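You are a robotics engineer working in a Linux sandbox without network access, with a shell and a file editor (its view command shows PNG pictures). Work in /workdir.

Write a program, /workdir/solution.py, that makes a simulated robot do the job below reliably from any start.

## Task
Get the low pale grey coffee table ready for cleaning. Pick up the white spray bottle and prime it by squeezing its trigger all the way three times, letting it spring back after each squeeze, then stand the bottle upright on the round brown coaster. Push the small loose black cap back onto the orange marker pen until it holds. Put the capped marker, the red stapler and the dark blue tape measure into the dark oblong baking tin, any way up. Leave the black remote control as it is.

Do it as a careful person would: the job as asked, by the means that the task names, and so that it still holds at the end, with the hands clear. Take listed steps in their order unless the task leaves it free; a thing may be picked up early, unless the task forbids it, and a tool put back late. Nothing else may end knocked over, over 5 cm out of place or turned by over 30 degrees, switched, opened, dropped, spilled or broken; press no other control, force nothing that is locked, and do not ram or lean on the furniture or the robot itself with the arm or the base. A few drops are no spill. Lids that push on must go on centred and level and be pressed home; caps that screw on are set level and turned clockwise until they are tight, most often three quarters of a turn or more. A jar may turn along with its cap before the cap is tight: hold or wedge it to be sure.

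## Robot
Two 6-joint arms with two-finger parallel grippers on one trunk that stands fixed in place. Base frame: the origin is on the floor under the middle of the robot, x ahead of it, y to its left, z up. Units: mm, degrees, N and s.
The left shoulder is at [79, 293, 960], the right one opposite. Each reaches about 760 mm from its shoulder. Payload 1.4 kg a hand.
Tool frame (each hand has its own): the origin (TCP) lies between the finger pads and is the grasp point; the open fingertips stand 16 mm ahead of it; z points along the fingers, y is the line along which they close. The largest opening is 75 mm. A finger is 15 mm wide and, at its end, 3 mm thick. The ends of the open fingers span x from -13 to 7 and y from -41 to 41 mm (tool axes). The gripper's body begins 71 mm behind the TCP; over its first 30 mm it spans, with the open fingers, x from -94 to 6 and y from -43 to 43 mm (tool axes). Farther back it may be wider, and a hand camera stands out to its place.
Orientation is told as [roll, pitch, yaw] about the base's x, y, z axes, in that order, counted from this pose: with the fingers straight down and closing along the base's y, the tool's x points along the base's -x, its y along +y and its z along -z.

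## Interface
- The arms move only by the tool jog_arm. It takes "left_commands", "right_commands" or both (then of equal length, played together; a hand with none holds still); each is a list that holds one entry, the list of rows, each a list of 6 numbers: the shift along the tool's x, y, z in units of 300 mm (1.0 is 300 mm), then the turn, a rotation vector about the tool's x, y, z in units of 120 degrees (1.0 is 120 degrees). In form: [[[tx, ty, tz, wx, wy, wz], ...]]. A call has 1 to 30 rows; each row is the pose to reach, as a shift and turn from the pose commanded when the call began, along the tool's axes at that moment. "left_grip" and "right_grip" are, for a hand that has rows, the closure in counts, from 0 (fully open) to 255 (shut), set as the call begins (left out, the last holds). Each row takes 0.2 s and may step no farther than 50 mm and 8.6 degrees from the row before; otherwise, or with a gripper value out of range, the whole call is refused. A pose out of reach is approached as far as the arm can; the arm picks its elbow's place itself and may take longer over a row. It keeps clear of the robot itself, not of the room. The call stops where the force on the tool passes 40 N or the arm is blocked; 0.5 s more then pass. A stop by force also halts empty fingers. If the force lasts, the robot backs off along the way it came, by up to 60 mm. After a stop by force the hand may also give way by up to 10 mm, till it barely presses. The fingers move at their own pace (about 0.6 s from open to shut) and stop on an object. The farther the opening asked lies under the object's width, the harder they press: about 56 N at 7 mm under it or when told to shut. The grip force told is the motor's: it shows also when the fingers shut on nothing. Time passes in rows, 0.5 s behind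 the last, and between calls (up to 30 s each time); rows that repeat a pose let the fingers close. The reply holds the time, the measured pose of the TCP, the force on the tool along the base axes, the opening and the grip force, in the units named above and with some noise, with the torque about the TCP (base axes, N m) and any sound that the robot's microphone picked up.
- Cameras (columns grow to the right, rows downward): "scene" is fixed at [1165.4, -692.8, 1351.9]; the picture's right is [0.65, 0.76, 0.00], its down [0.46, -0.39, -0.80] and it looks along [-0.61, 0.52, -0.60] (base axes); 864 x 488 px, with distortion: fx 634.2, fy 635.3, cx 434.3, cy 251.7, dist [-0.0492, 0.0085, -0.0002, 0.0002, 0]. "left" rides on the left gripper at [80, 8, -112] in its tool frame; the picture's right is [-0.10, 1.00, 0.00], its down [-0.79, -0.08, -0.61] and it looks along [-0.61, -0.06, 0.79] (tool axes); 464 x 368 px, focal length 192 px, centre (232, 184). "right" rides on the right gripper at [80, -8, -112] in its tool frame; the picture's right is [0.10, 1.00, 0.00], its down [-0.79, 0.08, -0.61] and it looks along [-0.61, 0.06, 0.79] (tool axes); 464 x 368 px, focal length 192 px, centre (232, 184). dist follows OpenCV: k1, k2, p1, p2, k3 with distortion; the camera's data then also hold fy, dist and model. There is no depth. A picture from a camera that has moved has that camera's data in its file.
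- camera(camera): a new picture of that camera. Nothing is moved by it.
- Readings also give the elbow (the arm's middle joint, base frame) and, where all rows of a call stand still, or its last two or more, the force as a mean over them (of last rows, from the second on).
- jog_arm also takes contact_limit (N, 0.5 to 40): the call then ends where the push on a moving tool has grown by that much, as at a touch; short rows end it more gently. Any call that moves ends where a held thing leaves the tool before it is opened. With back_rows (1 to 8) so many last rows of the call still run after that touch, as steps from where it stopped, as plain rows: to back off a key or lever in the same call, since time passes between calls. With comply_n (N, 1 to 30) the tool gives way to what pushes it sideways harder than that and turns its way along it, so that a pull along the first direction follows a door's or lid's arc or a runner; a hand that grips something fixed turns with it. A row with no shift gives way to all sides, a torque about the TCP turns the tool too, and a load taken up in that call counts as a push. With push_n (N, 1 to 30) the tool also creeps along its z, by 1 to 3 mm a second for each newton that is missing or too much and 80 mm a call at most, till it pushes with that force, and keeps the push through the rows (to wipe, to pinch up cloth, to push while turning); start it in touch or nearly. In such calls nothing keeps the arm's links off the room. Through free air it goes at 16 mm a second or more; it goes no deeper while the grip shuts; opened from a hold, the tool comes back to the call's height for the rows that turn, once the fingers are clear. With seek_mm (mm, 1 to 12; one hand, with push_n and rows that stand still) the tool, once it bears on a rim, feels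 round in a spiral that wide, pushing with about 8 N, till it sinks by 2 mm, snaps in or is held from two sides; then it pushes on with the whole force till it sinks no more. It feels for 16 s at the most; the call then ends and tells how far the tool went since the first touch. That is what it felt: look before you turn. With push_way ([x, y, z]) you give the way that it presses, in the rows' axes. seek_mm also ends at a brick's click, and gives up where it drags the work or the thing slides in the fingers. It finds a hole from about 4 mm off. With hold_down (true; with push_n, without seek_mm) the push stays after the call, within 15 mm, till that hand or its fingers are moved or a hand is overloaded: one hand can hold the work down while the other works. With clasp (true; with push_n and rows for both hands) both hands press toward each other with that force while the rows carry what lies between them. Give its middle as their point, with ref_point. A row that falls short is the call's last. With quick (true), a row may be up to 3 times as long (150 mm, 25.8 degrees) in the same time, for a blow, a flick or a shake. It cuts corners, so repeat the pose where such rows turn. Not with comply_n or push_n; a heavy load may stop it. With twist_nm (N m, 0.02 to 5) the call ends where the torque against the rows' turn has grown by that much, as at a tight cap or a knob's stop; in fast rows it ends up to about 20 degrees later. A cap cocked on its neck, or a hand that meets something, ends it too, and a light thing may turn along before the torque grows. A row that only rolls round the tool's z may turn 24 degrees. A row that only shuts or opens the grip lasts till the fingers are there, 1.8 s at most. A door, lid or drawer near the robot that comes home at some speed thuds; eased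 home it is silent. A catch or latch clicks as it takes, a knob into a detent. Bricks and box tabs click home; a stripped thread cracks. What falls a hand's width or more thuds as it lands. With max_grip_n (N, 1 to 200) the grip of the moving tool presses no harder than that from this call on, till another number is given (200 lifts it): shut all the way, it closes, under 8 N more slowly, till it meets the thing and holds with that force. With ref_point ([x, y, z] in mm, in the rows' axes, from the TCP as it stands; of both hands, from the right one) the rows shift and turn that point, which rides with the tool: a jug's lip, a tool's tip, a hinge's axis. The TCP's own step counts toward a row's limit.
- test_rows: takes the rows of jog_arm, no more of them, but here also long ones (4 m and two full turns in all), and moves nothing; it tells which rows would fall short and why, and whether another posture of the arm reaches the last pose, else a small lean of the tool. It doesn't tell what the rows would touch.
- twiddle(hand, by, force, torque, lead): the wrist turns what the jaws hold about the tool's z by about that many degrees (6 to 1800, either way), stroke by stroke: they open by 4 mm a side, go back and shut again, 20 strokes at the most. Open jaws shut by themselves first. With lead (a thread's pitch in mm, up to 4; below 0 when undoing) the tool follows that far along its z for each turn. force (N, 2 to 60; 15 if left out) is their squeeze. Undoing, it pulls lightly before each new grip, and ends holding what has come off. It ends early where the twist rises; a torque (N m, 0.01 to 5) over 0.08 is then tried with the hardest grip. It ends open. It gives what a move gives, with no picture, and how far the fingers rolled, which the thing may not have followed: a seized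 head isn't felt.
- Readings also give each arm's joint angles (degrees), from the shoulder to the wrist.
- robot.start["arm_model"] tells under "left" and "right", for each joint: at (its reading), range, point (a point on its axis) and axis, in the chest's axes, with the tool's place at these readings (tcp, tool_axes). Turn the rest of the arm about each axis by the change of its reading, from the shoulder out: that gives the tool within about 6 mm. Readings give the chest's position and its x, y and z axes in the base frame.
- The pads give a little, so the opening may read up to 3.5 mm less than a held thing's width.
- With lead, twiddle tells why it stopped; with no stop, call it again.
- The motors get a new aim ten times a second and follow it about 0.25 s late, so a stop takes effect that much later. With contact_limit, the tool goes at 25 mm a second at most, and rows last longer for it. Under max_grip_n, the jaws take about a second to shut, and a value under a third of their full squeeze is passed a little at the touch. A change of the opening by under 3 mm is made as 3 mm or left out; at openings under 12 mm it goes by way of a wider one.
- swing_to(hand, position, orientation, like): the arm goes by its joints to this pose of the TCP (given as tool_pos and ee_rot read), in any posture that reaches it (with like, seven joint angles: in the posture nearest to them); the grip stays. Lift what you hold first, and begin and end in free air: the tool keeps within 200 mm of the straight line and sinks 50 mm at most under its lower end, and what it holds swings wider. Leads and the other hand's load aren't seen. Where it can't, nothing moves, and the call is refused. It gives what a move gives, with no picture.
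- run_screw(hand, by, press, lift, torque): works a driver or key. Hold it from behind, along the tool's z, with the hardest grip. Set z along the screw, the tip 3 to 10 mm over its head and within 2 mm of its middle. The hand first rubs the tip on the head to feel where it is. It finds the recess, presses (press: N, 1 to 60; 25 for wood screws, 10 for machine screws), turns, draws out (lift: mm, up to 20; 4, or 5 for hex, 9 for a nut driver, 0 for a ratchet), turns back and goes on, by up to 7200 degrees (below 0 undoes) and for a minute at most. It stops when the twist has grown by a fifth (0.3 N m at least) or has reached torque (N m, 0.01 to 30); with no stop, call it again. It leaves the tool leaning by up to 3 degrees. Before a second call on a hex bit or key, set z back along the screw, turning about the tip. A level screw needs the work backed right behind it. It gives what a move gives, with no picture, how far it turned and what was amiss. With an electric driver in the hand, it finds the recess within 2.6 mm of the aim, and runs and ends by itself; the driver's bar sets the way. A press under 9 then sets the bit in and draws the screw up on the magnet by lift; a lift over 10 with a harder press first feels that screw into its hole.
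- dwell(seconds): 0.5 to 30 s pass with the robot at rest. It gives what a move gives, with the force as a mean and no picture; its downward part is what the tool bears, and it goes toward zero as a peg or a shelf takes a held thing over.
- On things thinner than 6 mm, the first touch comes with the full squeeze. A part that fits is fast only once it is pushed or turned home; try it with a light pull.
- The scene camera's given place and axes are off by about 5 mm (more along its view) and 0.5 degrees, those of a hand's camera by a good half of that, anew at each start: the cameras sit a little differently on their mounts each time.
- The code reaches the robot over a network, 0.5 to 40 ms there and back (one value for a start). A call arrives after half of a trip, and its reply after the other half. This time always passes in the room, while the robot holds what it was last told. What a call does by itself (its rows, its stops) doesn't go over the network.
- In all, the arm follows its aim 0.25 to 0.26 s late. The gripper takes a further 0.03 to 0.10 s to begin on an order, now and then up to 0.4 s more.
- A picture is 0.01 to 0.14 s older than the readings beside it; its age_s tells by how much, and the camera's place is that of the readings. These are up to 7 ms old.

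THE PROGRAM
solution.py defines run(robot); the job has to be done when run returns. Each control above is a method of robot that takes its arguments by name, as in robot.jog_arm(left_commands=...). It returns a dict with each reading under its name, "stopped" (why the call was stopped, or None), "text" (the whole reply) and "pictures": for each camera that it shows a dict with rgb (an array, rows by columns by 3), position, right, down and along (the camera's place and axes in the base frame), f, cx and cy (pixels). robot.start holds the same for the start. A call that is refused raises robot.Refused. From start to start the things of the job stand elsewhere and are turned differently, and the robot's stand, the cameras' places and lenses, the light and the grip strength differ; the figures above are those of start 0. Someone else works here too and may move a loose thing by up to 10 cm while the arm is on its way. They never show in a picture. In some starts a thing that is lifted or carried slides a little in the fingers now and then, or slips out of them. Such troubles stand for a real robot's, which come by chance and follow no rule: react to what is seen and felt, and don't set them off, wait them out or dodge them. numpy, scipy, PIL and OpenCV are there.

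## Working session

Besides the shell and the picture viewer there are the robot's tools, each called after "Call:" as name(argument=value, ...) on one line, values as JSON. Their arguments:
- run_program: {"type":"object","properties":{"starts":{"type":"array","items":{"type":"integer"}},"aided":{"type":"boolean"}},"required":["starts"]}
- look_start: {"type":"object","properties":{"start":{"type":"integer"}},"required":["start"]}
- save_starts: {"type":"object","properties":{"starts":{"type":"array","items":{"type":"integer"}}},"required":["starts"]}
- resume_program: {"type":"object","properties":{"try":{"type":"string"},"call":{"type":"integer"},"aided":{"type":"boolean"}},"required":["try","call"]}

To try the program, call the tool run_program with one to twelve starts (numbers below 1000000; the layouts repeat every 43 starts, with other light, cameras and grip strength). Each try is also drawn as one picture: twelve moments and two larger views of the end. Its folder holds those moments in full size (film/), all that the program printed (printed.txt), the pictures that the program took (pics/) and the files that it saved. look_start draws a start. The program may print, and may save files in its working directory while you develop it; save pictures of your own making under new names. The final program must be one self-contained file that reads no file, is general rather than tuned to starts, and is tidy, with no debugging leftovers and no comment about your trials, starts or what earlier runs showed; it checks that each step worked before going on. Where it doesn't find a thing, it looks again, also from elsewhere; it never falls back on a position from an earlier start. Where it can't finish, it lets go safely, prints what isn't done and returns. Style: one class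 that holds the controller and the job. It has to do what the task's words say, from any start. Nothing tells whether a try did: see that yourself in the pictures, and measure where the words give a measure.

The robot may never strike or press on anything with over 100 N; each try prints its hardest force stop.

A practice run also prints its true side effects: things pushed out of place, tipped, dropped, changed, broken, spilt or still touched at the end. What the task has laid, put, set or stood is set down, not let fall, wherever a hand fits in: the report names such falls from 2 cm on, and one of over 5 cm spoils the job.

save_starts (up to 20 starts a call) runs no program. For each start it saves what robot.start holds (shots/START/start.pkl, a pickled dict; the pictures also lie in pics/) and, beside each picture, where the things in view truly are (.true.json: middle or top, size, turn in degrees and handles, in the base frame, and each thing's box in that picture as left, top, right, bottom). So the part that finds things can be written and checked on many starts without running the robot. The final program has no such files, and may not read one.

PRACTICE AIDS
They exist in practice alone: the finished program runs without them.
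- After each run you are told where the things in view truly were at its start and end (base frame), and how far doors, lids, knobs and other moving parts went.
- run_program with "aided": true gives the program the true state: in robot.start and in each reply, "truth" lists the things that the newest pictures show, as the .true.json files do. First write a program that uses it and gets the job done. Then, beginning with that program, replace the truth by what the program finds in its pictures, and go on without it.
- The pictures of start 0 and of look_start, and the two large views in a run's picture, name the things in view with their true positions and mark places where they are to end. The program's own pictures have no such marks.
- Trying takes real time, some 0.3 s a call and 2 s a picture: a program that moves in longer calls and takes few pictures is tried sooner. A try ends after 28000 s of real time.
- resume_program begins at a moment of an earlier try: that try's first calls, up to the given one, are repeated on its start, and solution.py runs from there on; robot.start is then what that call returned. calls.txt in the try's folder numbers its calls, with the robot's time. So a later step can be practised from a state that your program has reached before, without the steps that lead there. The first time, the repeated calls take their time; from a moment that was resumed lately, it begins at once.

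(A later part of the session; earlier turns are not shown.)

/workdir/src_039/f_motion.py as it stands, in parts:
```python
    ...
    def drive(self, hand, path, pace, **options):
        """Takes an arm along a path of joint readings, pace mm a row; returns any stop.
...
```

```bash
cd /workdir; cat src/f_motion*
```

```text
    # Moving the arms.

    def readings_for(self, hand, poses):
        """The joint readings at which a tool is truly at one or many poses."""
        return joints_for(hand, inverse(self.trunk()) @ poses) - self.bias(hand)

    def solve(self, hand, pose, excess=0):
        """The joint readings for a pose; None if it is out of reach."""
        joints = self.readings_for(hand, pose)
        in_range = (LOWEST - excess <= joints) & (joints <= HIGHEST + excess)
        return joints if in_range.all() else None

    def solids(self, name, pose=None):
        pose = self.pose(name) if pose is None else pose
        return placed(pose, TIN_WALLS if name == "tin" else SHAPES[name])

    def obstacles(self, *without):
        """The trunk, and the arms and things but for those named and what they hold."""
        parts = list(TRUNK)
        for hand in SIDE.keys() - without:
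            parts += arm_shape(self.links(hand), self.opening(hand))
        for name, thing in self.things.items():
            if name not in without and thing.holder not in without:
                parts += self.solids(name)
        for name, pose in self.packed.items():
            parts += self.solids(name, self.pose("tin") @ pose)
        return parts

    def load(self, hand):
        """The parts that a hand carries, in its own axes."""
        return [part for name, thing in self.things.items() if thing.holder == hand
                for part in self.solids(name, thing.pose)]

    def room(self, hand, joints, opening, obstacles, load=(), credit=8):
        """How far an arm and its load stay from the obstacles and the table.

        Fingers and load may go down to the table; they count as higher by a credit.
        """
        links = self.links(hand, joints)
        arm, load = arm_shape(links, opening)[1:], placed(links[6], load)
        heights = np.array([part.points[:, 2].min() - TABLE for part in arm + load])
        heights[len(arm) - 6:] += credit
        return min(gap(arm + load, obstacles), heights.min())

    def leeway(self, aims):
        """How far apart the robot's controller takes the arms to be at commanded joints."""
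        shapes = {hand: arm_shape(link_poses(hand, aims[hand] if hand in aims else self.aim(hand)),
                                  self.opening(hand)) for hand in SIDE}
        return min(gap(*shapes.values()), *(gap(shapes[hand][1:], TRUNK) for hand in aims))

    def mishap(self, hand, what, joints=None):
        """Returns the error for a mishap, and has later plans avoid the arm's posture."""
        self.arms[hand].mishaps.append(self.joints(hand) if joints is None else joints)
        return RuntimeError(what)

    def aim(self, hand):
        return joints_for(hand, self.arms[hand].command)

    def send(self, commands, **options):
        """Plays lists of commanded poses, one for each moving hand; returns any stop."""
        rows = {}
        for hand, poses in commands.items():
            back = inverse(self.arms[hand].command)
            twists = np.array([to_twist(back @ pose) for pose in poses])
            rows[hand + "_commands"] = [np.c_[twists[:, 3:] / 300, twists[:, :3] / 120].tolist()]
        if max(np.abs(row).max() for row in rows.values()) > 0.03:
            verdict = self.robot.test_rows(**rows)["text"]
            if "would fall short" in verdict:
                LOG(verdict[:600])  #DEV
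                raise self.mishap(hand, "the arm can't follow its path",
                                  joints_for(hand, poses[-1]))
        self.note(self.robot.jog_arm(**rows, **options))
        stopped = self.reply["stopped"] or ("out of reach" in self.reply["text"] and "out of reach")
        for hand, poses in commands.items():
            arm = self.arms[hand]
            arm.command = tool_reading(self.reply, hand) if stopped else poses[-1]
            arm.adrift = arm.adrift or bool(stopped)
        if stopped: LOG('STOP', stopped, [l for l in self.reply['text'].split('\n') if 'reach' in l])  #DEV
        self.check_holds()
        return stopped

    def drive(self, hand, path, pace, **options):
        """Takes an arm along a path of joint readings, pace mm a row; returns any stop.

        The command leads the path by the joints' friction, by the load and by
        the sag that was left after the last move.
        """
        arm, aims, middle = self.arms[hand], [], 0 * Z
        if arm.held:
            middle = carry(self.things[arm.held].pose, 80 * Z * (arm.held == "bottle"))
        for before, joints in zip(path, path[1:]):
            arm.way = np.where(abs(joints - before) > 0.08, np.sign(joints - before), arm.way)
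            links = self.links(hand, joints)
            weight = WEIGHTS.get(arm.held, 0) * Z
            bearing = yielding(links, carry(links[6], middle), weight)
            aims.append(joints + arm.sag + bearing + friction(links) * arm.way)
        poses = paced([arm.command] + [tool_at(hand, aim) for aim in aims], pace)
        poses.append(poses[-1])
        turned = sum(angle for _, angle in map(apart, poses, poses[1:]))
        for chunk in np.array_split(poses, int(max(len(poses) / 30.5, turned / 130)) + 1):
            stopped = self.send({hand: chunk}, **options)
            if stopped:
                arm.way = np.zeros(6)
                return stopped
        print(json.dumps([hand,arm.held,*[x.tolist() for x in (path[0],path[-1],aims[-1],self.joints(hand),arm.way,yielding(links, carry(links[6], middle), Z))],self.reply['t']]),file=open('drive.txt','a'))  #DEV
        arm.sag = np.clip(arm.sag + 0.65 * (path[-1] - self.joints(hand)), -MOST_SAG, MOST_SAG)
        return None

    def line(self, hand, goal, pace=20, **options):
        """Takes a tool straight to a pose; returns any stop."""
        path = [self.solve(hand, pose, 3) for pose in between(self.tool(hand), goal, 10)]
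        if any(joints is None for joints in path):
            raise self.mishap(hand, "a pose is out of reach")
        return self.drive(hand, [self.joints(hand)] + path, pace, **options)

    def glide(self, hand, goal, pace=20, within=np.inf):
        """Takes a tool straight through free air, and corrects it till it is near enough."""
        allowed = within + WEIGHTS.get(self.arms[hand].held, 0)
        for _ in range(4):
            stopped = self.line(hand, goal, pace)
            distance, angle = apart(self.tool(hand), goal)
            LOG('glide', hand, round(distance,1), round(angle,1))  #DEV
            if stopped or distance > allowed + 12 or (distance < within and angle < within / 2):
                break
        if stopped or distance > allowed + 6:
            raise self.mishap(hand, "the arm met something")

    def relax(self, hand):
        """Commands an arm to where it is, so that it neither bears nor presses."""
        arm = self.arms[hand]
        arm.sag = arm.way = np.zeros(6)
        self.send({hand: paced([arm.command, tool_at(hand, self.joints(hand))], 15)[-30:]})

    def route(self, hand, goal, margin, level):
        """A path of joint readings that keeps a margin from everything, or None.

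        Near its ends the path may be as close to things as the ends are. A level
        path keeps the load upright, and close over the table where it can.
        """
        start, obstacles, load = self.joints(hand), self.obstacles(hand), self.load(hand)

        def room(joints):
            return min(self.room(hand, joints, self.opening(hand), obstacles, load),
                       self.leeway({hand: joints}) + 15)

        ends = [(joints, room(joints)) for joints in (start, goal)]

        def spare(joints):
            return -1 if joints is None else room(joints) - min(
                margin, *(free - 4 + margin / 160 * travel(end, joints) for end, free in ends))

        def leg(i, j):
            if level:
                return [self.solve(hand, pose, 2) for pose in between(tools[i], tools[j], 12)]
            return np.linspace(stops[i], stops[j], int(travel(stops[i], stops[j]) / 12) + 2)[1:]

        def is_free(postures):
            checked, free = postures[0], 0
            for joints in postures:
                if joints is None or travel(checked, joints) > free:
                    checked, free = joints, spare(joints)
                    if free < 0:
                        return False
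            return True

        stops = [start, goal]
        stops += [stop for stop in self.waypoints(hand, goal, level) if spare(stop) > 0]
        tools = self.links(hand, np.array(stops))[6]
        heights = np.zeros(len(stops))
        if level:
            heights = (tools @ self.things["bottle"].pose)[:, 2, 3] - TABLE
        queue, paths = [(0, 0, 0)], {}
        while queue and 1 not in paths:
            cost, before, i = heapq.heappop(queue)
            if i in paths or (i and not is_free(leg(before, i))):
                continue
            paths[i] = [*paths[before], *leg(before, i)] if i else [start]
            for j, stop in enumerate(stops):
                height = (heights[i] + heights[j]) / 2
                length = travel(stops[i], stop) * max(1, height / CARRY_HEIGHTS[0])
                detour = length + travel(stop, goal) - travel(stops[i], goal)
                heapq.heappush(queue, (cost + detour + 25 * (j != 1), i, j))
        return paths.get(1)

    def waypoints(self, hand, goal, level):
        """Joint readings that a path to a goal might go by; None for those out of reach."""
        start = self.joints(hand)
        poses = [pose for tool in self.links(hand, np.array([start, goal]))[6]
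                 for way in (40, 90, 160) for pose in (shift(z=way) @ tool, tool @ shift(z=-way))]
        for centre in [start, goal, (start + goal) / 2, parked(hand)] * 9:
            joints = np.clip(centre + self.random.normal([0, -15, 5, 0, 0, 0], 18), LOWEST, HIGHEST)
            poses.append(self.links(hand, joints)[6])
        if level:
            grip = self.hold(hand).pose
            poses = [shift(*bottle[:2, 3], TABLE + height) @ turn(Z, heading(bottle[:2, 0])) @ grip
                     for bottle in poses @ inverse(grip) for height in CARRY_HEIGHTS]
        return [self.solve(hand, pose) for pose in poses]

    def move(self, hand, goal):
        """Takes an arm through free air to a pose, or to given joint readings."""
        arm = self.arms[hand]
        goal = self.solve(hand, goal, 2) if goal.ndim == 2 else goal
        if goal is None:
            raise RuntimeError("a pose is out of reach")
        if arm.adrift and self.room(hand, self.joints(hand), self.opening(hand),
                                    self.obstacles(hand), self.load(hand)) > 20:
            self.anchor(hand)
        ways = [(22, True), (14, True)] if arm.held == "bottle" else []
        ways += [(28, False), (20, False), (10, False)]
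        path = next(filter(None, (self.route(hand, goal, *way) for way in ways)), None)
        if not path:
            raise self.mishap(hand, "no free path", goal)
        if self.drive(hand, path, 28 if arm.held else 42):
            raise RuntimeError("the arm met something")

    def anchor(self, hand):
        """Makes the robot's commanded pose, vague after a stop, the one on record."""
        arm = self.arms[hand]
        rotation = Rotation.from_matrix((arm.command @ FINGERS_DOWN)[:3, :3])
        angles = rotation.as_euler("xyz", degrees=True)
        try:
            self.note(self.robot.swing_to(
                hand=hand, position=arm.command[:3, 3].tolist(), orientation=angles.tolist(),
                like=list(self.reply[hand + "_joint angles"])))
            arm.adrift = False
        except self.robot.Refused as refusal:
            LOG('anchor refused', refusal)  #DEV
            arm.adrift = True

    def park(self, hand):
        if travel(self.joints(hand), parked(hand)) > 60:
            self.move(hand, parked(hand))

    def outlying(self, places):
        """How far places (x, y) are outside the field where things may be laid."""
        return np.maximum((places @ self.field[:, :2].T + self.field[:, 2]).max(axis=1), 0)

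    def make_way(self, hand, goal, margin=60):
        """Takes an arm, with any load over the table, out of the other's way to a goal."""
        if not self.arms[hand].held or goal is None:
            return self.park(hand)
        other, tool, load = OTHER[hand], self.tool(hand), self.load(hand)
        obstacles = self.obstacles(hand)
        swept = [part for joints in np.linspace(self.joints(other), goal, 4)
                 for part in arm_shape(self.links(other, joints), 75)]
        places = box(range(280, 560, 40), range(-480, 481, 40), TABLE + np.array([110, 190, 290]))
        poses = np.array([shift(*place - tool[:3, 3]) @ spun(tool, spin)
                          for place in places for spin in (-60, -30, 0, 30, 60)])
        postures = self.readings_for(hand, poses)
        costs = strain(hand, postures) + self.outlying(poses[:, :2, 3]) / 30

        def judge(joints):
            links = self.links(hand, joints)
            free = (gap(arm_shape(links, 14) + placed(links[6], load), swept, margin) >= margin
                    and self.room(hand, joints, 14, obstacles, load) > 35)
            return 0 if free else np.inf

        options = [(cost + travel(self.joints(hand), joints) / 300, joints)
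                   for cost, joints in zip(costs, postures) if cost < np.inf]
        cost, joints = cheapest(options, judge, 1000, 1)[:2]
        return self.move(hand, joints if cost < np.inf else parked(hand))

    def set_grip(self, hand, opening, force=200):
        counts = int(np.clip(round(255 * (1 - opening / 75)), 0, 255))
        self.send({hand: [self.arms[hand].command] * 2}, max_grip_n=force,
                  **{hand + "_grip": counts})

    def wait(self, seconds):
        self.note(self.robot.dwell(seconds=seconds))
        self.check_holds()

    def check_holds(self):
        """Raises if a thing has left the fingers; it is then sought under the hand."""
        for hand, arm in self.arms.items():
            if arm.held and self.opening(hand) < arm.width - 5:
                name = arm.held
                self.let_go(hand, 60)
                self.things[name].lost = True
                raise RuntimeError(f"the {name} slipped from the fingers")

    def let_go(self, hand, doubt):
        """Notes that what a hand held now rests on the table."""
        arm = self.arms[hand]
        pose = settled(arm.held, self.pose(arm.held))
        if arm.held == "bottle" and np.linalg.norm((pose - self.pose("coaster"))[:2, 3]) < 30:
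            pose = shift(z=6) @ pose
        self.register(arm.held, pose, on_table(arm.held, pose, doubt, doubt))
        arm.held, arm.sag = None, np.zeros(6)

    # Looking.

    def picture(self, camera):
        return make_view(camera, self.robot.camera(camera=camera)["pictures"][camera])

    def look(self, camera):
        """Takes a picture and returns the names of the things seen in it."""
        view = self.picture(camera)
        seen = self.study(view)
        SHOW(self, view)  #DEV
        return seen

    def survey(self):
        """Looks over the table with all cameras, to find the things and the robot's errors."""
        for hand in SIDE:
            self.anchor(hand)
            self.set_grip(hand, 75)
            self.glide(hand, shift(z=max(10, 830 - self.tool(hand)[2, 3])) @ self.tool(hand), 40)
            self.park(hand)
        shots = [(self.reply, self.picture("scene"))]
        for hand, side in SIDE.items():
            for x, y, yaw, tilt, roll in SURVEY:
                self.move(hand, aimed((x, y * side, 820), yaw * side, tilt, roll * side))
                shots.append((self.reply, self.picture(hand)))
            self.park(hand)
        SAVE('shots', shots)  #DEV
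        self.interpret(shots)
        self.chart_table(shots)

    def interpret(self, shots):
        """Digests the survey's pictures in several orders and keeps the best supported
        outcome, since a false match early on spoils the matches after it."""
        (scene, *views), outcomes = shots, []
        crossed = views[len(SURVEY):] + views[:len(SURVEY)]
        for order in (shots, [scene, *crossed], [scene, *views[::-1]], [scene, *crossed[::-1]],
                      [*views[::-1], scene]):
            self.forget()
            self.digest(order)
            score = sum(min(thing.sightings, 6) + 2 for thing in self.things.values())
            LOG('outcome', score, len(self.things))  #DEV
            outcomes.append((score - len(outcomes), self.error, self.spread, self.things))
            if score >= 57:
                break
        score, self.error, self.spread, self.things = max(outcomes, key=lambda outcome: outcome[0])
        if score < 25:
            self.forget()
            raise RuntimeError("too few things show on the table")

    def chart_table(self, shots):
        """Notes the field where things may be laid: among the things, and on bare
        table between the arms, well away from its edges."""
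        now, votes = self.reply, 0
        grid = np.stack(np.meshgrid(np.arange(100, 700, 10), np.arange(-400, 400, 10),
                                    [TABLE]), axis=-1)[:, :, 0]
        for self.reply, view in shots:
            seen = carry(inverse(self.eye(view.camera)), grid)
            pixels = np.clip(project(view, seen), -10, 2000)
            clear = self.clear_view(view, "tin")
            usable = look_up(view, clear[None], 0, pixels) & (seen[..., 2] > 40)
            votes = votes + usable * (sample(view.pale, pixels) - 0.6)
        self.reply = now
        bare = grid[minimum_filter(votes, 17, mode="constant") > 0]
        SAVE('votes', votes)  #DEV
        places = [self.pose(name)[:2, 3] for name in self.things]
        self.field = ConvexHull([*bare[:, :2], *places]).equations

    def digest(self, shots):
        """Goes over the survey's pictures three times, each time from better guesses."""
        now = self.reply
        for wanted in (PLAIN_THINGS, PLAIN_THINGS, ()):
            if not wanted:
                for name in PLAIN_THINGS + FAINT_THINGS:
                    self.elect(name, shots)
            self.spread += 0.1 * self.prior
            for name, thing in self.things.items():
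                self.register(name, thing.pose, on_table(name, thing.pose, 6, 3))
            for reply, view in shots:
                self.note(reply)
                if view.camera in SIDE:
                    self.match_fingers(view)
                self.study(view, 0)
                for name in wanted:
                    if name not in self.things:
                        self.seek(view, name, np.inf)
                if not wanted: SHOW(self, view)  #DEV
            LOG('sightings', {n: t.sightings for n, t in self.things.items()})  #DEV
            if wanted:
                self.things = {name: thing for name, thing in self.things.items()
                               if thing.sightings > 1}
        self.note(now)

    def elect(self, name, shots):
        """Of the poses that single pictures suggest for a thing, takes the best supported."""
        poses, sights = [self.things.pop(name).pose] if name in self.things else [], []
        for self.reply, view in shots:
            sights.append(self.sight(view, name))
            score, pose = search(*sights[-1], name, RESTS[name][:1], 0, np.inf)
            if score > 0.62 and all(np.max(apart(pose, known)) > 8 for known in poses):
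                poses.append(pose)
        slop = np.diag([0.5, 0.5, 0.5, 2, 2, 2])
        votes = [support(name, pose, on_table(name, pose, 3.5, 2) + slop, sights) for pose in poses]
        LOG('elect', name, [(round(v,2), *p[:2,3].round(), round(heading(p[:2,0]+p[:2,2]))) for v,p in zip(votes,poses)])  #DEV
        if max(votes, default=0) > 0.2:
            pose = poses[np.argmax(votes)]
            self.register(name, pose, on_table(name, pose, 6, 3))

    def viewpoints(self, hand, name):
        """Tool poses to look for a thing from: first on its last place, then on all the table."""
        poses = [aimed((x, y * SIDE[hand], 820), yaw * SIDE[hand], tilt, roll * SIDE[hand])
                 for x, y, yaw, tilt, roll in SURVEY]
        if name in self.things:
            place = self.pose(name)[:3, 3]
            yaw = heading(place - arm_base(hand))
            near = [aimed(place, yaw + swing, tilt) @ shift(x=-50, z=-back)
                    for swing in (0, 35, -35) for back, tilt in ((170, 10), (200, 35), (330, 25))]
            near = [pose for pose in near if np.isfinite(self.reach(hand, pose)[0]) and self.room(
                hand, self.readings_for(hand, pose), 75, self.obstacles(hand)) > 45 and (
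                name != "bottle" or pose[2, 3] > TABLE + 300)]
            poses = near[::2][:3] + poses
        return poses

    def find(self, name):
        """Looks for a thing that isn't where it was, from more and more places."""
        def shows(camera):
            view = self.picture(camera)
            found = name in self.study(view) or self.seek(view, name, np.inf)
            SHOW(self, view, 'find ' + name)  #DEV
            return found

        if name in self.things:
            self.things[name].sought = True
            self.wait(1.5)
        self.withdraw()
        if shows("scene"):
            return
        place = self.pose(name)[:3, 3] if name in self.things else np.zeros(3)
        for hand in sorted(SIDE, key=lambda hand: np.linalg.norm(place - arm_base(hand))):
            if not self.arms[hand].held:
                self.set_grip(hand, 75)
                for pose in self.viewpoints(hand, name):
                    self.make_way(OTHER[hand], self.solve(hand, pose))
                    self.move(hand, pose)
                    if shows(hand):
                        return
                self.park(hand)
                if shows("scene"):
                    return
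        raise RuntimeError(f"the {name} can't be found")

    def locate(self, *names):
        """Finds those of the named things whose place isn't known."""
        for name in names:
            if name not in self.things or self.things[name].lost:
                self.find(name)
```

```bash
cd /workdir; awk '$1+0>385 && $1+0<640' runs/039_start69/log.txt | grep -E "glide|STOP|would|anchor|TROUBLE|lay|relay" | cut -c1-210 | head -70; echo; sed -n '415,450p' runs/039_start69/calls.txt | cut -c1-200
```

```text
 401.0 STOP stopped in row 9 (right hand): the force on the tool passed its limit at 40 N (the readings are from after the stop); the commanded pose is now the measured one []
 401.0 TROUBLE the pen doesn't show in front of the cap [('cap_pen', 2245), ('line_up', 2157)]
 422.1 right hand would fall short: row 5, 6, 7, 8 (row 5: the arm would meet the robot's body; short by 15.0 mm and 3.0 degrees; no clear posture reaches the last pose from here; it does with the tool turned b
 422.1 TROUBLE the arm can't follow its path [('cap_pen', 2242), ('face_off', 2141), ('move', 1307), ('drive', 1195), ('send', 1164)]
 434.3 TROUBLE a pose is out of reach [('cap_pen', 2245), ('line_up', 2160), ('line', 1207)]
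 434.3 right hand would fall short: row 3, 4, 5 (row 3: the arm would meet the robot's body; short by 4.0 mm and 0.0 degrees; no clear posture reaches the last pose from here; it does with the tool turned by [-
 434.3 TROUBLE the arm can't follow its path [('withdraw', 2354), ('line', 1208), ('drive', 1195), ('send', 1164)]
 478.2 glide right 0.4 0.1
 478.2 relay marker 4.25
 517.2 glide left 149.2 17.9
 517.2 TROUBLE the arm met something [('<lambda>', 2398), ('stow', 2323), ('fetch', 1853), ('ready', 1830), ('relay', 1816), ('lay', 1760), ('glide', 1220)]
 517.2 relay marker 5.27
 548.0 glide left 147.7 18.1
 548.0 TROUBLE the arm met something [('<lambda>', 2398), ('stow', 2323), ('fetch', 1853), ('ready', 1830), ('relay', 1816), ('lay', 1760), ('glide', 1220)]
 548.0 relay marker 6.91
 581.0 glide left 145.1 18.9
 581.0 TROUBLE the arm met something [('<lambda>', 2398), ('stow', 2323), ('fetch', 1853), ('ready', 1830), ('relay', 1816), ('lay', 1760), ('glide', 1220)]
 581.0 relay marker 8.12
 610.6 glide left 145.3 18.8
 610.6 TROUBLE the arm met something [('<lambda>', 2398), ('stow', 2323), ('fetch', 1853), ('ready', 1830), ('relay', 1816), ('lay', 1760), ('glide', 1220)]
 610.6 relay marker 9.27

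415 467.7 s jog_arm
416 467.7 s test_rows
417 470.3 s jog_arm
418 470.3 s test_rows
419 472.4 s jog_arm
420 472.4 s test_rows
421 473.8 s jog_arm
422 473.8 s test_rows
423 474.9 s jog_arm
424 476.0 s jog_arm
425 476.1 s test_rows
426 478.2 s jog_arm
427 478.2 s camera
428 502.5 s test_rows
429 506.4 s jog_arm
430 506.5 s test_rows
431 510.6 s jog_arm
432 510.6 s camera
433 510.7 s camera
434 510.9 s test_rows
435 517.2 s jog_arm
436 517.3 s camera
437 538.0 s test_rows
438 541.3 s jog_arm
439 541.3 s camera
440 541.4 s camera
441 541.6 s test_rows
442 548.0 s jog_arm
443 548.0 s camera
444 571.1 s test_rows
445 574.6 s jog_arm
446 574.6 s camera
447 574.7 s camera
448 574.9 s test_rows
449 581.0 s jog_arm
450 581.1 s camera
```

```bash
cd /workdir; python - <<'E'
import json, numpy as np
np.set_printoptions(precision=1, suppress=True, linewidth=200)
for l in open('runs/039_start69/drive.txt'):
    h,held,p0,p1,aim,j,way,y,t=json.loads(l)
    if h=='left' and 380<t<600:
        print(round(t),held,'goal',np.array(p1),'aim-goal',np.array(aim)-p1,'got-goal',np.array(j)-p1)
E
cat src/g_handling* | sed -n 1,400p
```

```text
422 pen goal [ -2.6  96.7  72.3  56.9  26.9 -82.3] aim-goal [ 0.1  0.3 -0.9  0.4 -0.3  0.2] got-goal [ -8.4 -11.4  12.6   3.4  18.2  21.3]
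431 pen goal [  8.3  92.9  76.5  58.7  20.5 -89.5] aim-goal [ 1.1  4.7 -4.2 -2.  -8.3 -3.2] got-goal [-9.2 -0.5  3.1  0.9 11.3 16.1]
443 pen goal [ 19.1  93.1  78.3  37.7  38.5 -77.6] aim-goal [ 1.1  4.7 -4.2 -2.6 -7.7 -3.2] got-goal [-11.1   6.2  -5.4   9.   16.1  10.6]
511 marker goal [-14.5  95.4  75.7   4.6  26.7 -97.2] aim-goal [ 0.9  0.7 -0.3 -8.5 -8.3 -3.2] got-goal [ -8.1 -18.6  25.7 -31.7  12.8 -14.9]
517 marker goal [-14.1  98.1  72.2   5.1  27.1 -96.9] aim-goal [ 1.1  4.7 -4.2 12.1 -8.3  3.2] got-goal [-10.4 -17.4  23.7  -8.3  15.1  -1.6]
541 marker goal [-14.   95.2  75.6   4.7  27.2 -96.8] aim-goal [ 1.1  4.7 -4.2 11.9 -8.3  3.2] got-goal [ -9.1 -16.5  21.3  -5.9  15.4   0.1]
548 marker goal [-14.4  97.6  72.7   4.7  26.7 -96.9] aim-goal [ 1.1  4.7 -4.2 12.1 -8.3  2.8] got-goal [-10.2 -17.   22.8  -7.7  15.2  -1.4]
575 marker goal [-10.6  94.4  77.    5.4  26.7 -92.7] aim-goal [ 1.1  4.7 -4.2 11.9 -8.3  3.2] got-goal [ -9.4 -14.8  20.   -4.6  15.9   0.7]
581 marker goal [-10.6  97.4  73.9   5.6  26.8 -92.6] aim-goal [ 1.1  4.7 -4.2 12.1 -8.3  2.3] got-goal [-10.6 -15.   20.4  -5.5  16.1  -0.7]
    # Planning. A purpose is a function that tells what it costs to do a step with
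    # a hand and a grip, after checking so many ways of doing it against the
    # obstacles (with 0, by reach alone). What can't be done costs infinitely much.

    def reach(self, hand, poses):
        """What it costs an arm to work at each of some poses, and to draw back or rise from it."""
        poses = np.reshape(poses, (-1, 4, 4))
        postures = [self.readings_for(hand, near)
                    for near in (poses, poses @ shift(z=-STAND_OFF), shift(z=25) @ poses)]
        strains = sum(strain(hand, joints) for joints in postures)
        return 0.7 * strains + self.distrust(hand, *postures)

    def distrust(self, hand, *postures):
        """A cost for work that takes an arm near postures in which it had a mishap."""
        ways = [np.nan_to_num(np.min([travel(near, joints) for near in postures], axis=0))
                for joints in self.arms[hand].mishaps]
        return sum(2 * np.exp(-(way / 130) ** 2) + 4 * np.exp(-(way / 40) ** 2) for way in ways)

    def crowding(self, hand, pose, opening, obstacles, load=(), rise=0):
        """What it costs to work at a pose as near to the obstacles as it is. The hand
        also has to draw back from there, and to rise by some way with its load."""
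        stops = [(pose, load), *((pose @ shift(z=-STAND_OFF * share), ()) for share in (1, 0.5)),
                 *((shift(z=height) @ pose, load) for height in range(rise, 10, -40))]
        room = np.inf
        for near, carried in stops:
            joints = self.solve(hand, near, 2)
            if joints is None:
                return np.inf
            room = min(room, self.room(hand, joints, opening, obstacles, carried, 16),
                       gap(arm_shape(link_poses(hand, joints), opening)[1:], TRUNK, 24) - 8)
            if room <= 0:
                return np.inf
        tin = placed(self.pose("tin"), SHAPES["tin"]) if "tin" in self.things else []
        camera_in_tin = gap(placed(pose, ARM[6][3:]), tin, 5) < 5
        return 4 * ramp(room, 16, 0) ** 2 + 6 * camera_in_tin

    def taker(self, name, rest, purpose, *without):
        """A function that finds the best way (cost, hand, grip) to take a thing at a pose."""
        obstacles, known = self.obstacles(name, *SIDE, *without), {}

        def serves(hand, grip, most):
            key = hand, grip.pose.tobytes(), most
            if key not in known:
                known[key] = purpose(hand, grip, most)
            return known[key]

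        def best(pose, most=400):
            def judge(hand, grip):
                straight = np.allclose(grip.pose, grip.entry)
                swept = [] if straight else self.solids(name, inverse(grip.pose))
                cost = self.crowding(hand, pose @ grip.entry, grip.opening, obstacles, swept)
                if cost == np.inf:
                    return cost
                return cost + serves(hand, grip, 20) - serves(hand, grip, 0)

            options = [(cost + grip.cost + serves(hand, grip, 0), hand, grip)
                       for hand, arm in self.arms.items() if arm.held in (None, name)
                       for cost, grip in zip(self.reach(hand, pose @ entries), grips(name, rest))
                       if cost < np.inf and (grip.firm or purpose is any_grip)]
            return cheapest(options, judge, most)

        entries = np.reshape([grip.entry for grip in grips(name, rest)], (-1, 4, 4))
        return best

    def lays(self, hand, grip, name, costs, poses, most, base=None):
        """The cheapest of some poses to lay a thing at: the cost and the pose."""
        costs = costs + self.reach(hand, poses @ grip.pose)
        obstacles = most and self.obstacles(name, *SIDE, base if base == "coaster" else name)
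        load = most and self.solids(name, inverse(grip.pose))
        return cheapest(zip(costs, poses), lambda pose: self.crowding(
            hand, pose @ grip.pose, grip.width + RELEASE, obstacles, load, DESCENTS[base][0]),
            most, most // 5 + 1)[:2]

    def best_take(self, name, purpose, *without):
        """The best way (cost, hand, grip) to take a thing where it is, with some others gone."""
        pose = self.pose(name)
        return self.taker(name, way_of_resting(name, pose), purpose, *without)(pose)

    def spots(self, name, rest, kept_free=()):
        """Poses on the table where a thing has room."""
        others = self.obstacles(name, *SIDE) + list(kept_free)
        if "tin" in self.things:
            others += placed(self.pose("tin"), SHAPES["tin"])
        grid = box(np.arange(200, 720, 25), np.arange(-480, 481, 25), (0,))
        grid = grid[self.outlying(grid[:, :2]) < 10]
        yaws = [0] if (name, rest) == ("cap", 0) else range(0, 360, 20)
        poses = [shift(*place) @ turn(Z, yaw) @ RESTS[name][rest] for place in grid for yaw in yaws]
        poses = [poses[i] for i in self.random.permutation(len(poses))[:3000]]
        free = [pose for pose in poses if gap(self.solids(name, pose), others, 25) >= 25]
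        return np.reshape(free, (-1, 4, 4))

    def relayer(self, name, purpose):
        """A function that finds the cost and the pose of laying a thing on the
        table so that a hand can then take it for a purpose."""
        holder, here = self.things[name].holder, self.pose(name)
        rest = self.arms[holder].rest if holder else way_of_resting(name, here)
        taker, spots = self.taker(name, rest, purpose), self.spots(name, rest)
        costs = np.array([taker(pose, 0)[0] + apart(pose, here)[0] / 200 for pose in spots])
        costs, spots = costs[costs < np.inf], spots[costs < np.inf]
        retake = functools.cache(lambda i: taker(spots[i], 20)[0])

        def best(hand, grip, most):
            def judge(i, pose):
                return retake(i) + self.lays(hand, grip, name, 0, pose[None], 1)[0]

            options = zip(costs + self.reach(hand, spots @ grip.pose), itertools.count(), spots)
            cost, _, pose = cheapest(options, judge, 5 * most, most // 5 + 1)
            return cost, pose

        return best

    # Taking and laying down.

    def hold(self, hand):
        """The grip that a hand has on its load."""
        arm = self.arms[hand]
        return Grip(inverse(self.things[arm.held].pose), None, arm.width, 0, 0, True)

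    def confirm(self, camera, name):
        """Looks at a thing; raises unless it and its neighbours are about where they were."""
        before = {other: self.pose(other) for other, thing in self.things.items() if not thing.lost}
        if name not in self.look(camera) or any(self.things[other].lost for other in before):
            self.look("scene")
        for other, pose in {name: self.pose(name), **before}.items():
            distance, angle = apart(pose, self.pose(other))
            near = apart(self.pose(name), self.pose(other))[0] < 250
            missing = f"the {other} was not where it had been"
            matters = other == name or (near and self.troubles.count(missing) < 2)
            if self.things[other].lost and matters:
                raise RuntimeError(missing)
            if (distance > 25 and near) or (other == name and angle > 15):
                self.wait(2.5)
                self.look(camera)
                raise RuntimeError(f"the {other} has been moved")

    def check_way(self, hand, pose, opening, *without):
        """Raises if something has got in the way of a tool at a pose."""
        joints = self.solve(hand, pose, 3)
        if joints is None or self.room(hand, joints, opening, self.obstacles(hand, *without),
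                                       self.load(hand), 16) < -2.5:
            raise RuntimeError("the hand has no room")

    def check_load(self, hand):
        """Looks how a thing now sits in a hand; it may have slid or pivoted a long way."""
        name = self.arms[hand].held
        self.loosen(name)
        views = [self.picture(camera) for camera in ("scene", hand)]
        if not any([name in self.study(view) for view in views]):
            sights = [self.sight(view, name) for view in views]
            pads = fingers(self.opening(hand) - 8)
            guesses = [held for slide in (0, 10, 20) for held in
                       shift(z=slide) @ turn(Y, range(-90, 91, 9)) @ self.things[name].pose
                       if not slide or gap(self.solids(name, held), pads, 1) < 0]
            votes = [support(name, self.tool(hand) @ held, in_hand(held), sights)
                     for held in guesses]
            held = guesses[np.argmax(votes)]
            LOG('pivot', name, round(max(votes),2), apart(held, self.things[name].pose))  #DEV
            if max(votes) > 0.15:
                self.register(name, held, in_hand(held), hand)
                for view in views:
                    self.study(view)
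        for view in views: SHOW(self, view)  #DEV

    def grasp(self, name, hand, grip):
        """Closes a hand on a thing, after looking at it twice on the way in."""
        arm = self.arms[hand]
        self.make_way(OTHER[hand], self.solve(hand, self.pose(name) @ grip.entry))
        self.set_grip(hand, grip.opening)
        self.move(hand, self.pose(name) @ grip.entry @ shift(z=-STAND_OFF))
        self.loosen(name)
        for back, pace, within in ((38, 12, 3), (18, 8, 1.8)):
            self.confirm(hand, name)
            self.check_way(hand, self.pose(name) @ grip.entry, grip.opening, name)
            self.glide(hand, self.pose(name) @ grip.entry @ shift(z=-back), pace, within)
        self.line(hand, self.pose(name) @ grip.entry, 5)
        held = inverse(self.tool(hand)) @ self.pose(name) @ grip.entry @ inverse(grip.pose)
        LOG('take', name, hand, 'off', to_twist(held @ grip.pose), 'grip', to_twist(grip.pose).round())  #DEV
        if apart(held, inverse(grip.pose))[0] > 7:
            raise self.mishap(hand, f"the fingers didn't get round the {name}")
        self.things[name].handled = True
        self.set_grip(hand, 0)
        LOG('width', self.opening(hand), grip.width, self.reply[hand+'_grip_force'])  #DEV
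        if abs(self.opening(hand) + 1 - grip.width) > 5:
            self.set_grip(hand, grip.opening)
            raise self.mishap(hand, f"the fingers missed the {name}")
        held = shift(y=-(held @ grip.pose)[1, 3]) @ held
        arm.held, arm.width = name, self.opening(hand)
        arm.rest = way_of_resting(name, self.pose(name))
        self.register(name, held, in_hand(held), hand)

    def take(self, name, hand, grip):
        """Lifts a thing a little. One that slides far in the fingers is set down again."""
        self.grasp(name, hand, grip)
        self.glide(hand, shift(z=25) @ self.tool(hand), 8, 10)
        if name not in self.look(hand) and name != "cap":
            before = self.hold(hand).pose
            self.check_load(hand)
            if apart(before, self.hold(hand).pose)[0] > 12:
                self.sink(hand)
                raise RuntimeError(f"the {name} slid in the fingers")

    def lay(self, hand, target, base=None):
        """Sets a held thing down at a pose, given in the axes of a base if there is one."""
        arm, name = self.arms[hand], self.arms[hand].held

        def above(height):
            frame = self.pose(base) if base else np.eye(4)
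            return shift(z=height) @ frame @ target @ inverse(self.things[name].pose)

        self.make_way(OTHER[hand], self.solve(hand, above(0)))
        self.move(hand, above(DESCENTS[base][0]))
        before = above(0)
        self.check_load(hand)
        if base and self.things[base].lost:
            self.look("scene")
        # A base that is found in its place time after time merely doesn't show from here.
        moved = f"the {base or name} has moved"
        missing = base and self.things[base].lost and self.troubles.count(moved) < 4
        if missing or apart(before, above(0))[0] > 25:
            raise RuntimeError(moved)
        self.check_way(hand, above(0), arm.width + RELEASE, base if base == "coaster" else name)
        self.glide(hand, above(DESCENTS[base][1]), 10, 3)
        self.line(hand, above(-4), 4)
        LOG('lay', name, hand, 'off', to_twist(inverse(above(0)) @ self.tool(hand)))  #DEV
        if self.tool(hand)[2, 3] > above(18)[2, 3]:
            raise self.mishap(hand, f"the {name} met something on its way down")
        self.release(hand)

    def sink(self, hand):
        """Lowers a held thing straight to the table, and lets go."""
        height = lowest(self.solids(self.arms[hand].held)) - TABLE
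        self.line(hand, shift(z=-height - 3) @ self.tool(hand), 5)
        self.release(hand)

    def release(self, hand):
        self.relax(hand)
        self.let_go(hand, 6)
        self.set_grip(hand, self.arms[hand].width + RELEASE)
        self.glide(hand, self.tool(hand) @ shift(z=-STAND_OFF), 12)

    def put_aside(self, hand, kept_free=()):
        """Lays a held thing on a free place of the table, well within reach."""
        arm = self.arms[hand]
        spots = self.spots(arm.held, arm.rest, kept_free)
        costs = np.linalg.norm(spots[:, :2, 3] - MIDDLE, axis=1) / 80
        cost, pose = self.lays(hand, self.hold(hand), arm.held, costs, spots, 100)
        if cost == np.inf:
            raise RuntimeError(f"no free place for the {arm.held}")
        self.lay(hand, pose)

    def clear_beside(self, name):
        """Moves aside one of the job's loose things that keeps the hands from another."""
        for other in ("pen", "cap", "marker", "stapler", "tape"):
            if other != name and other in self.things and not self.things[other].holder:
                cost, hand, grip = self.best_take(name, any_grip, other)
                cost, *choice = self.best_take(other, any_grip) if cost < np.inf else (cost,)
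                if cost < np.inf:
                    joints = self.readings_for(hand, self.pose(name) @ grip.entry)
                    kept_free = arm_shape(self.links(hand, joints), 75)
                    self.take(other, *choice)
                    return self.put_aside(choice[0], kept_free)
        raise RuntimeError(f"no way to get hold of the {name}")

    def relay(self, name, purpose):
        """Shifts a thing on the table: to where it can be taken for a purpose, or else nearer."""
        relayer, hand = self.relayer(name, purpose), self.things[name].holder
        if not hand:
            cost, hand, grip = self.best_take(name, lambda *way: relayer(*way)[0])
            if cost == np.inf:
                cost, hand, grip = self.best_take(name, any_grip)
            if cost == np.inf:
                busy = any(arm.held for arm in self.arms.values())
                return self.empty_hands() if busy else self.clear_beside(name)
            self.take(name, hand, grip)
        cost, pose = relayer(hand, self.hold(hand), 60)
        LOG('relay', name, round(cost,2))  #DEV
        if cost < np.inf:
            self.lay(hand, pose)
        else:
            self.put_aside(hand)
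        self.look(hand)

    def ready(self, name, purpose):
        """Sees to it that a hand can take a thing for a purpose; returns the hand and the grip."""
        for shifts_left in (3, 2, 1, 0):
            if not self.things[name].holder:
                cost, *choice = self.best_take(name, purpose)
                LOG('ready', name, round(cost,2))  #DEV
                if cost < np.inf:
                    return choice
            if shifts_left:
                self.relay(name, purpose)
        raise RuntimeError(f"no good way to hold the {name}")

    def empty_hands(self):
        """Lays whatever the hands hold on the table."""
        for hand, arm in self.arms.items():
            if arm.held:
                self.put_aside(hand)

    def sink_loads(self):
        """The last resort to get the hands empty."""
        for hand, arm in self.arms.items():
            if arm.held:
                self.sink(hand)

    def serves(self, name, purpose):
        """Whether a thing is held in a way that serves a purpose well enough."""
        holder = self.things[name].holder
        return holder and purpose(holder, self.hold(holder), 60) < 8

    def fetch(self, name, purpose):
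        """Gets a thing into a hand in a way that serves a purpose; returns the hand."""
        if not self.serves(name, purpose):
            self.take(name, *self.ready(name, purpose))
        return self.things[name].holder
```

```bash
cd /workdir; python - <<'E'
import json, numpy as np
np.set_printoptions(precision=1, suppress=True, linewidth=220)
for l in open('runs/039_start69/drive.txt'):
    h,held,p0,p1,aim,j,way,y,t=json.loads(l)
    if 330<t<512:
        print(round(t),h,held,'from',np.array(p0),'goal',np.array(p1),'got-goal',np.array(j)-p1)
E
awk '$1+0>330 && $1+0<480' runs/039_start69/log.txt | cut -c1-260 | head -70; ls runs/039_start69; cat src/k_job*
```

```text
331 right cap from [ -3.1  70.5 132.6 -42.7   0.2  -4.9] goal [ 43.7  59.3 110.8 -24.8 -20.6  87.6] got-goal [0.2 0.1 0.2 0.1 0.3 0.5]
334 right cap from [ 43.9  59.4 111.  -24.7 -20.3  88.1] goal [ 47.2  61.3 106.6 -22.9 -18.   90.8] got-goal [ 0.2  0.1 -0.1  0.1  0.3 -0.1]
336 right cap from [ 47.4  61.4 106.5 -22.8 -17.7  90.7] goal [ 48.4  62.9 105.  -23.2 -16.7  91.7] got-goal [-0.2 -0.3  0.3  0.3 -0.1 -0.2]
338 right cap from [ 48.2  62.6 105.3 -22.9 -16.8  91.5] goal [ 48.3  63.3 104.6 -23.2 -16.8  91.8] got-goal [-0.  -0.1  0.1  0.3  0.1 -0.2]
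340 right cap from [ 48.3  63.2 104.7 -22.9 -16.7  91.6] goal [ 49.   64.2 103.2 -22.5 -16.3  92.1] got-goal [-0.1 -0.1  0.3 -0.4 -0.2 -0.1]
341 right cap from [ 48.9  64.1 103.5 -22.9 -16.5  92. ] goal [ 49.4  65.2 102.  -22.5 -16.   92.4] got-goal [-0.1 -0.   0.3 -0.4 -0.3  0. ]
342 right cap from [ 49.3  65.2 102.3 -22.9 -16.3  92.4] goal [ 50.   66.6 100.5 -22.6 -15.8  92.9] got-goal [-0.5 -0.2  0.3 -0.1 -0.1 -0. ]
353 right cap from [ 49.9  68.4  97.5 -24.3 -16.8  93.8] goal [ 46.6  61.6 105.3 -24.3 -18.8  91. ] got-goal [ 0.   0.3 -0.5 -0.2 -0.2  0.1]
355 right cap from [ 46.6  61.9 104.8 -24.5 -19.   91.1] goal [ 47.3  60.7 107.5 -23.8 -16.9  90.1] got-goal [-0.2  0.1  0.  -0.2 -0.3 -0. ]
357 right cap from [ 47.1  60.8 107.5 -24.  -17.2  90.1] goal [ 48.9  62.  106.1 -24.  -15.3  91.4] got-goal [ 0.  -0.1 -0.   0.5 -0.1 -0. ]
359 right cap from [ 48.9  61.9 106.1 -23.5 -15.4  91.4] goal [ 50.2  62.4 105.  -23.  -14.1  92.4] got-goal [ 0.1 -0.2  0.4 -0.5  0.   0.2]
360 right cap from [ 50.3  62.2 105.4 -23.5 -14.1  92.6] goal [ 50.7  63.4 103.9 -23.  -13.8  92.8] got-goal [ 0.  -0.  -0.2 -0.1 -0.1  0. ]
362 right cap from [ 50.7  63.4 103.7 -23.1 -13.9  92.8] goal [ 51.2  64.7 102.5 -23.  -13.5  93.1] got-goal [ 0.1 -0.2  0.1 -0.1  0.   0.2]
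394 right cap from [ 52.5  65.8 101.  -23.3 -12.3  93.4] goal [ 48.   55.5 111.4 -22.3 -14.9  89.6] got-goal [ 2.6  1.9 -1.  -1.8 -0.1  0.6]
398 right cap from [ 50.6  57.4 110.4 -24.1 -15.   90.2] goal [ 50.   43.8 116.1 -11.5  -3.9  86. ] got-goal [ 2.3  2.5 -0.4 -4.1 -3.   0.8]
406 right cap from [ 53.6  42.5 117.1 -13.7  -4.3  86.1] goal [ 48.9  26.4 124.4  -4.4  -6.9  82.1] got-goal [-0.7 -3.   0.6  4.7  2.3 -0.8]
408 right cap from [ 48.2  23.4 125.    0.3  -4.6  81.3] goal [ 48.1  16.1 120.9  11.7  -4.7  81.2] got-goal [ 0.2  0.2 -0.2  1.3  0.4 -0. ]
418 right cap from [ 48.2  16.2 120.6  12.3  -4.4  81.2] goal [ 35.8  35.5 132.7 -18.4   4.6  96.3] got-goal [-0.1 -0.  -0.1 -0.2 -0.3 -0.1]
422 left pen from [ 11.5  72.5 137.6 -31.7  58.3 -88.2] goal [ -2.6  96.7  72.3  56.9  26.9 -82.3] got-goal [ -8.4 -11.4  12.6   3.4  18.2  21.3]
428 right cap from [ 35.7  35.5 132.6 -18.6   4.3  96.2] goal [ 26.   37.2 129.2 -16.9  -0.5  87.8] got-goal [ 0.1 -0.   0.6 -1.5  0.2  0.2]
431 left pen from [-11.   85.4  84.9  60.3  45.1 -61. ] goal [  8.3  92.9  76.5  58.7  20.5 -89.5] got-goal [-9.2 -0.5  3.1  0.9 11.3 16.1]
434 right cap from [ 26.   37.3 129.8 -18.4  -0.3  88. ] goal [ 40.9  68.7 139.6 -79.1 -19.4  89.7] got-goal [-0.3  0.1 -0.1  0.5 -0.3 -0.5]
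440 right cap from [ 40.6  68.8 139.5 -78.6 -19.7  89.2] goal [ 32.8  74.5 125.7 -68.1 -25.6  83.5] got-goal [ 0.1  0.1  0.3 -0.5  0.4  0. ]
443 left pen from [ -0.8  92.5  79.5  59.7  31.8 -73.4] goal [ 19.1  93.1  78.3  37.7  38.5 -77.6] got-goal [-11.1   6.2  -5.4   9.   16.1  10.6]
445 right cap from [ 32.9  74.6 125.9 -68.6 -25.2  83.5] goal [ 32.7  61.2 117.1 -37.1 -26.5  76.8] got-goal [-0.2 -0.   0.   0.3 -0.3 -0. ]
448 right cap from [ 32.5  61.2 117.1 -36.8 -26.8  76.8] goal [ 35.   65.4 113.1 -38.7 -25.8  79.5] got-goal [-0.  -0.2  0.1  0.6  0.1  0.1]
450 right cap from [ 35.   65.2 113.2 -38.1 -25.7  79.6] goal [ 36.9  66.2 112.1 -38.7 -23.9  81.2] got-goal [-0.1  0.  -0.3  0.4 -0.1 -0.1]
452 right cap from [ 36.8  66.2 111.8 -38.3 -24.   81.1] goal [ 36.2  67.1 110.7 -38.1 -25.1  80.8] got-goal [ 0.2  0.3 -0.2 -0.3  0.  -0. ]
454 right cap from [ 36.4  67.4 110.5 -38.4 -25.1  80.8] goal [ 37.1  67.7 110.1 -38.7 -24.2  81.5] got-goal [-0.1 -0.1  0.3 -0.2  0.1 -0.2]
455 right cap from [ 37.   67.6 110.4 -38.9 -24.1  81.3] goal [ 37.7  68.6 109.2 -39.  -23.8  81.9] got-goal [-0.  -0.1  0.3 -0.   0.1 -0.2]
457 right cap from [ 37.7  68.5 109.5 -39.  -23.7  81.7] goal [ 38.5  69.7 108.  -39.1 -23.3  82.5] got-goal [-0.3 -0.3  0.5 -0.   0.  -0.1]
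478 right None from [ 39.1  70.6 106.8 -39.  -22.1  82.9] goal [ 35.8  61.5 118.5 -40.5 -24.2  80.1] got-goal [ 0.   0.1 -0.  -0.   0.   0.1]
506 right None from [ 35.8  61.6 118.5 -40.5 -24.2  80.2] goal [-30.  20. 115.  25.   0.   0.] got-goal [-0.2 -0.3  0.6 -0.3  0.1 -0.2]
511 left marker from [  8.2 100.3  72.3  47.1  55.9 -67.3] goal [-14.5  95.4  75.7   4.6  26.7 -97.2] got-goal [ -8.1 -18.6  25.7 -31.7  12.8 -14.9]
 331.3 match scene tin (1.0, 1.0, 0.1)
 331.3 match scene coaster (1.0, 0.38, 0.0)
 331.3 match scene bottle (0.98, 0.99, 0.0)
 331.3 match scene stapler (0.83, 1.0, 0.0)
 331.3 match scene pen None
 331.3 match scene tape (0.69, 1.0, 0.0)
 331.3 match scene remote (0.52, 0.92, 0.0)
 331.3 match scene cap None
 331.3 match scene pen None
 331.3 match scene remote (0.52, 0.92, 0.0)
 331.3 match scene cap None
 331.3 match right tin (1.0, 0.18, 0.3)
 331.3 match right coaster None
 331.3 match right bottle None
 331.3 match right stapler None
 331.3 match right pen (0.71, 0.72, 2.9)
 331.3 match right tape (0.8, 1.0, 5.0)
 331.3 match right remote None
 331.3 match right cap (1.0, 0.41, 0.4)
 331.3 match right tin (1.0, 0.18, 0.1)
 331.3 match right coaster None
 331.3 match right bottle None
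 331.3 match right stapler None
 331.3 match right remote None
 331.3 PIC 94 scene
 331.3 PIC 95 right
 331.3 CHECKPOINT faced call 270
 331.3 match scene tin (1.0, 1.0, 0.1)
 331.3 match scene coaster (1.0, 0.38, 0.0)
 331.3 match scene bottle (0.97, 0.99, 0.0)
 331.3 match scene stapler (0.87, 1.0, 0.0)
 331.3 match scene pen None
 331.3 match scene tape (0.67, 1.0, 0.0)
 331.3 match scene remote (0.49, 0.92, 0.0)
 331.3 match scene cap None
 331.3 match scene pen None
 331.3 match scene remote (0.49, 0.92, 0.0)
 331.3 match scene cap None
 331.3 PIC 96 scene
 331.3 match left tin None
 331.3 match left coaster None
 331.3 match left bottle None
 331.3 match left stapler None
 331.3 match left pen (0.95, 0.74, 0.3)
 331.3 match left tape (0.78, 0.51, 0.2)
 331.3 match left remote None
 331.3 match left cap None
 331.3 match left tin None
 331.3 match left coaster None
 331.3 match left bottle None
 331.3 match left stapler None
 331.3 match left remote None
 331.3 match left cap None
 331.3 nib 0.13 0.35
 331.3 PIC 97 left
 331.3 match right tin (1.0, 0.18, 0.1)
 331.3 match right coaster None
 331.3 match right bottle None
 331.3 match right stapler None
 331.3 match right pen (0.83, 0.65, 0.8)
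 331.3 match right tape (0.8, 1.0, 0.6)
 331.3 match right remote None
 331.3 match right cap (1.0, 0.41, 0.0)
 331.3 match right tin (1.0, 0.18, 0.1)
 331.3 match right coaster None
 331.3 match right bottle None
 331.3 match right stapler None
 331.3 match right remote None
 331.3 tip (0.92, 1.0, 0.4, array([ 1. , -1. ,  0. , -0.6, -0.7, -0.6]))
 331.3 PIC 98 right
calls.txt
cappen.state
drive.txt
faced.state
film
film.png
leavebottle.state
log.txt
ov
pics
primebottle.state
printed.txt
putmarker.state
putstapler.state
puttape.state
shots.pkl
solution.py
standbottle.state
votes.pkl
    # The job.

    def withdraw(self):
        """Draws the hands back from whatever they were at."""
        if {arm.held for arm in self.arms.values()} == {"pen", "cap"}:
            aside, away = self.seating()
            if aside < 30 and away < 50:
                self.draw_cap_back(60)
        for hand, arm in sorted(self.arms.items(), key=lambda entry: entry[1].held is not None):
            tool, obstacles, load = self.tool(hand), self.obstacles(hand), self.load(hand)

            def room(pose):
                joints = self.solve(hand, pose, 3)
                return -np.inf if joints is None else min(
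                    20, self.room(hand, joints, self.opening(hand), obstacles, load))

            goal = max([shift(z=way) @ tool if arm.held else tool @ shift(z=-way)
                        for way in (0, 25, 50, 75, 100)], key=room)
            if apart(tool, goal)[0] > 1:
                arm.sag = np.zeros(6)
                self.line(hand, goal, 10)

    def look_about(self):
        """Finds out anew where things are, but for those already sought in vain."""
        self.look("scene")
        for name, thing in list(self.things.items()):
            if thing.lost and not thing.sought:
                self.find(name)

    def attempt(self, step, tries=ATTEMPTS):
        """Does a step, looking about and starting it anew after any mishap."""
        for mishaps in range(tries):
            for action in [self.withdraw, self.look_about] * (mishaps > 0) + [step]:
                try:
                    action()
                    if action is step:
                        return True
                except Exception as trouble:
                    self.troubles.append(str(trouble))
                    LOG('TROUBLE', trouble if isinstance(trouble, RuntimeError) else 'BUG ' + repr(trouble), [(f.name,f.lineno) for f in traceback.extract_tb(trouble.__traceback__)[1:]])  #DEV
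        return False

    def clear_hands(self):
        self.withdraw()
        for hand in SIDE:
            self.park(hand)

    def check_bottle(self):
        """Makes sure that the bottle still stands on the coaster."""
        self.clear_hands()
        self.look("scene")
        self.stand_bottle(ON_COASTER)

    def perform(self, step, tries):
        """Does a step; if that fails for good, it leaves the hands empty and returns False."""
        done = self.attempt(step, tries)
        if not done and not self.attempt(self.empty_hands, 4):
            self.attempt(self.sink_loads, 2)
        return done

    def run(self):
        steps = {"prime the bottle": self.prime_bottle,
                 "stand the bottle on the coaster": self.stand_bottle,
                 "cap the pen": self.cap_pen,
                 "put the marker in the tin": lambda: self.stow("marker"),
                 "put the stapler in the tin": lambda: self.stow("stapler"),
                 "put the tape measure in the tin": lambda: self.stow("tape"),
                 "leave the bottle on the coaster": self.check_bottle}
        undone = list(steps)
        if self.attempt(self.survey):
            for tries in (ATTEMPTS, ATTEMPTS // 2):
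                for title in list(undone):
                    CHECK(self, title.split()[0] + title.split()[2])  #DEV
                    if self.perform(steps[title], tries):
                        undone.remove(title)
        self.attempt(self.clear_hands)
        if self.troubles:
            print("Mishaps:", "; ".join(dict.fromkeys(self.troubles)))
        print("Not done: " + "; ".join(undone) if undone else "The job is done.")


def run(robot):
    Job(robot).run()
```

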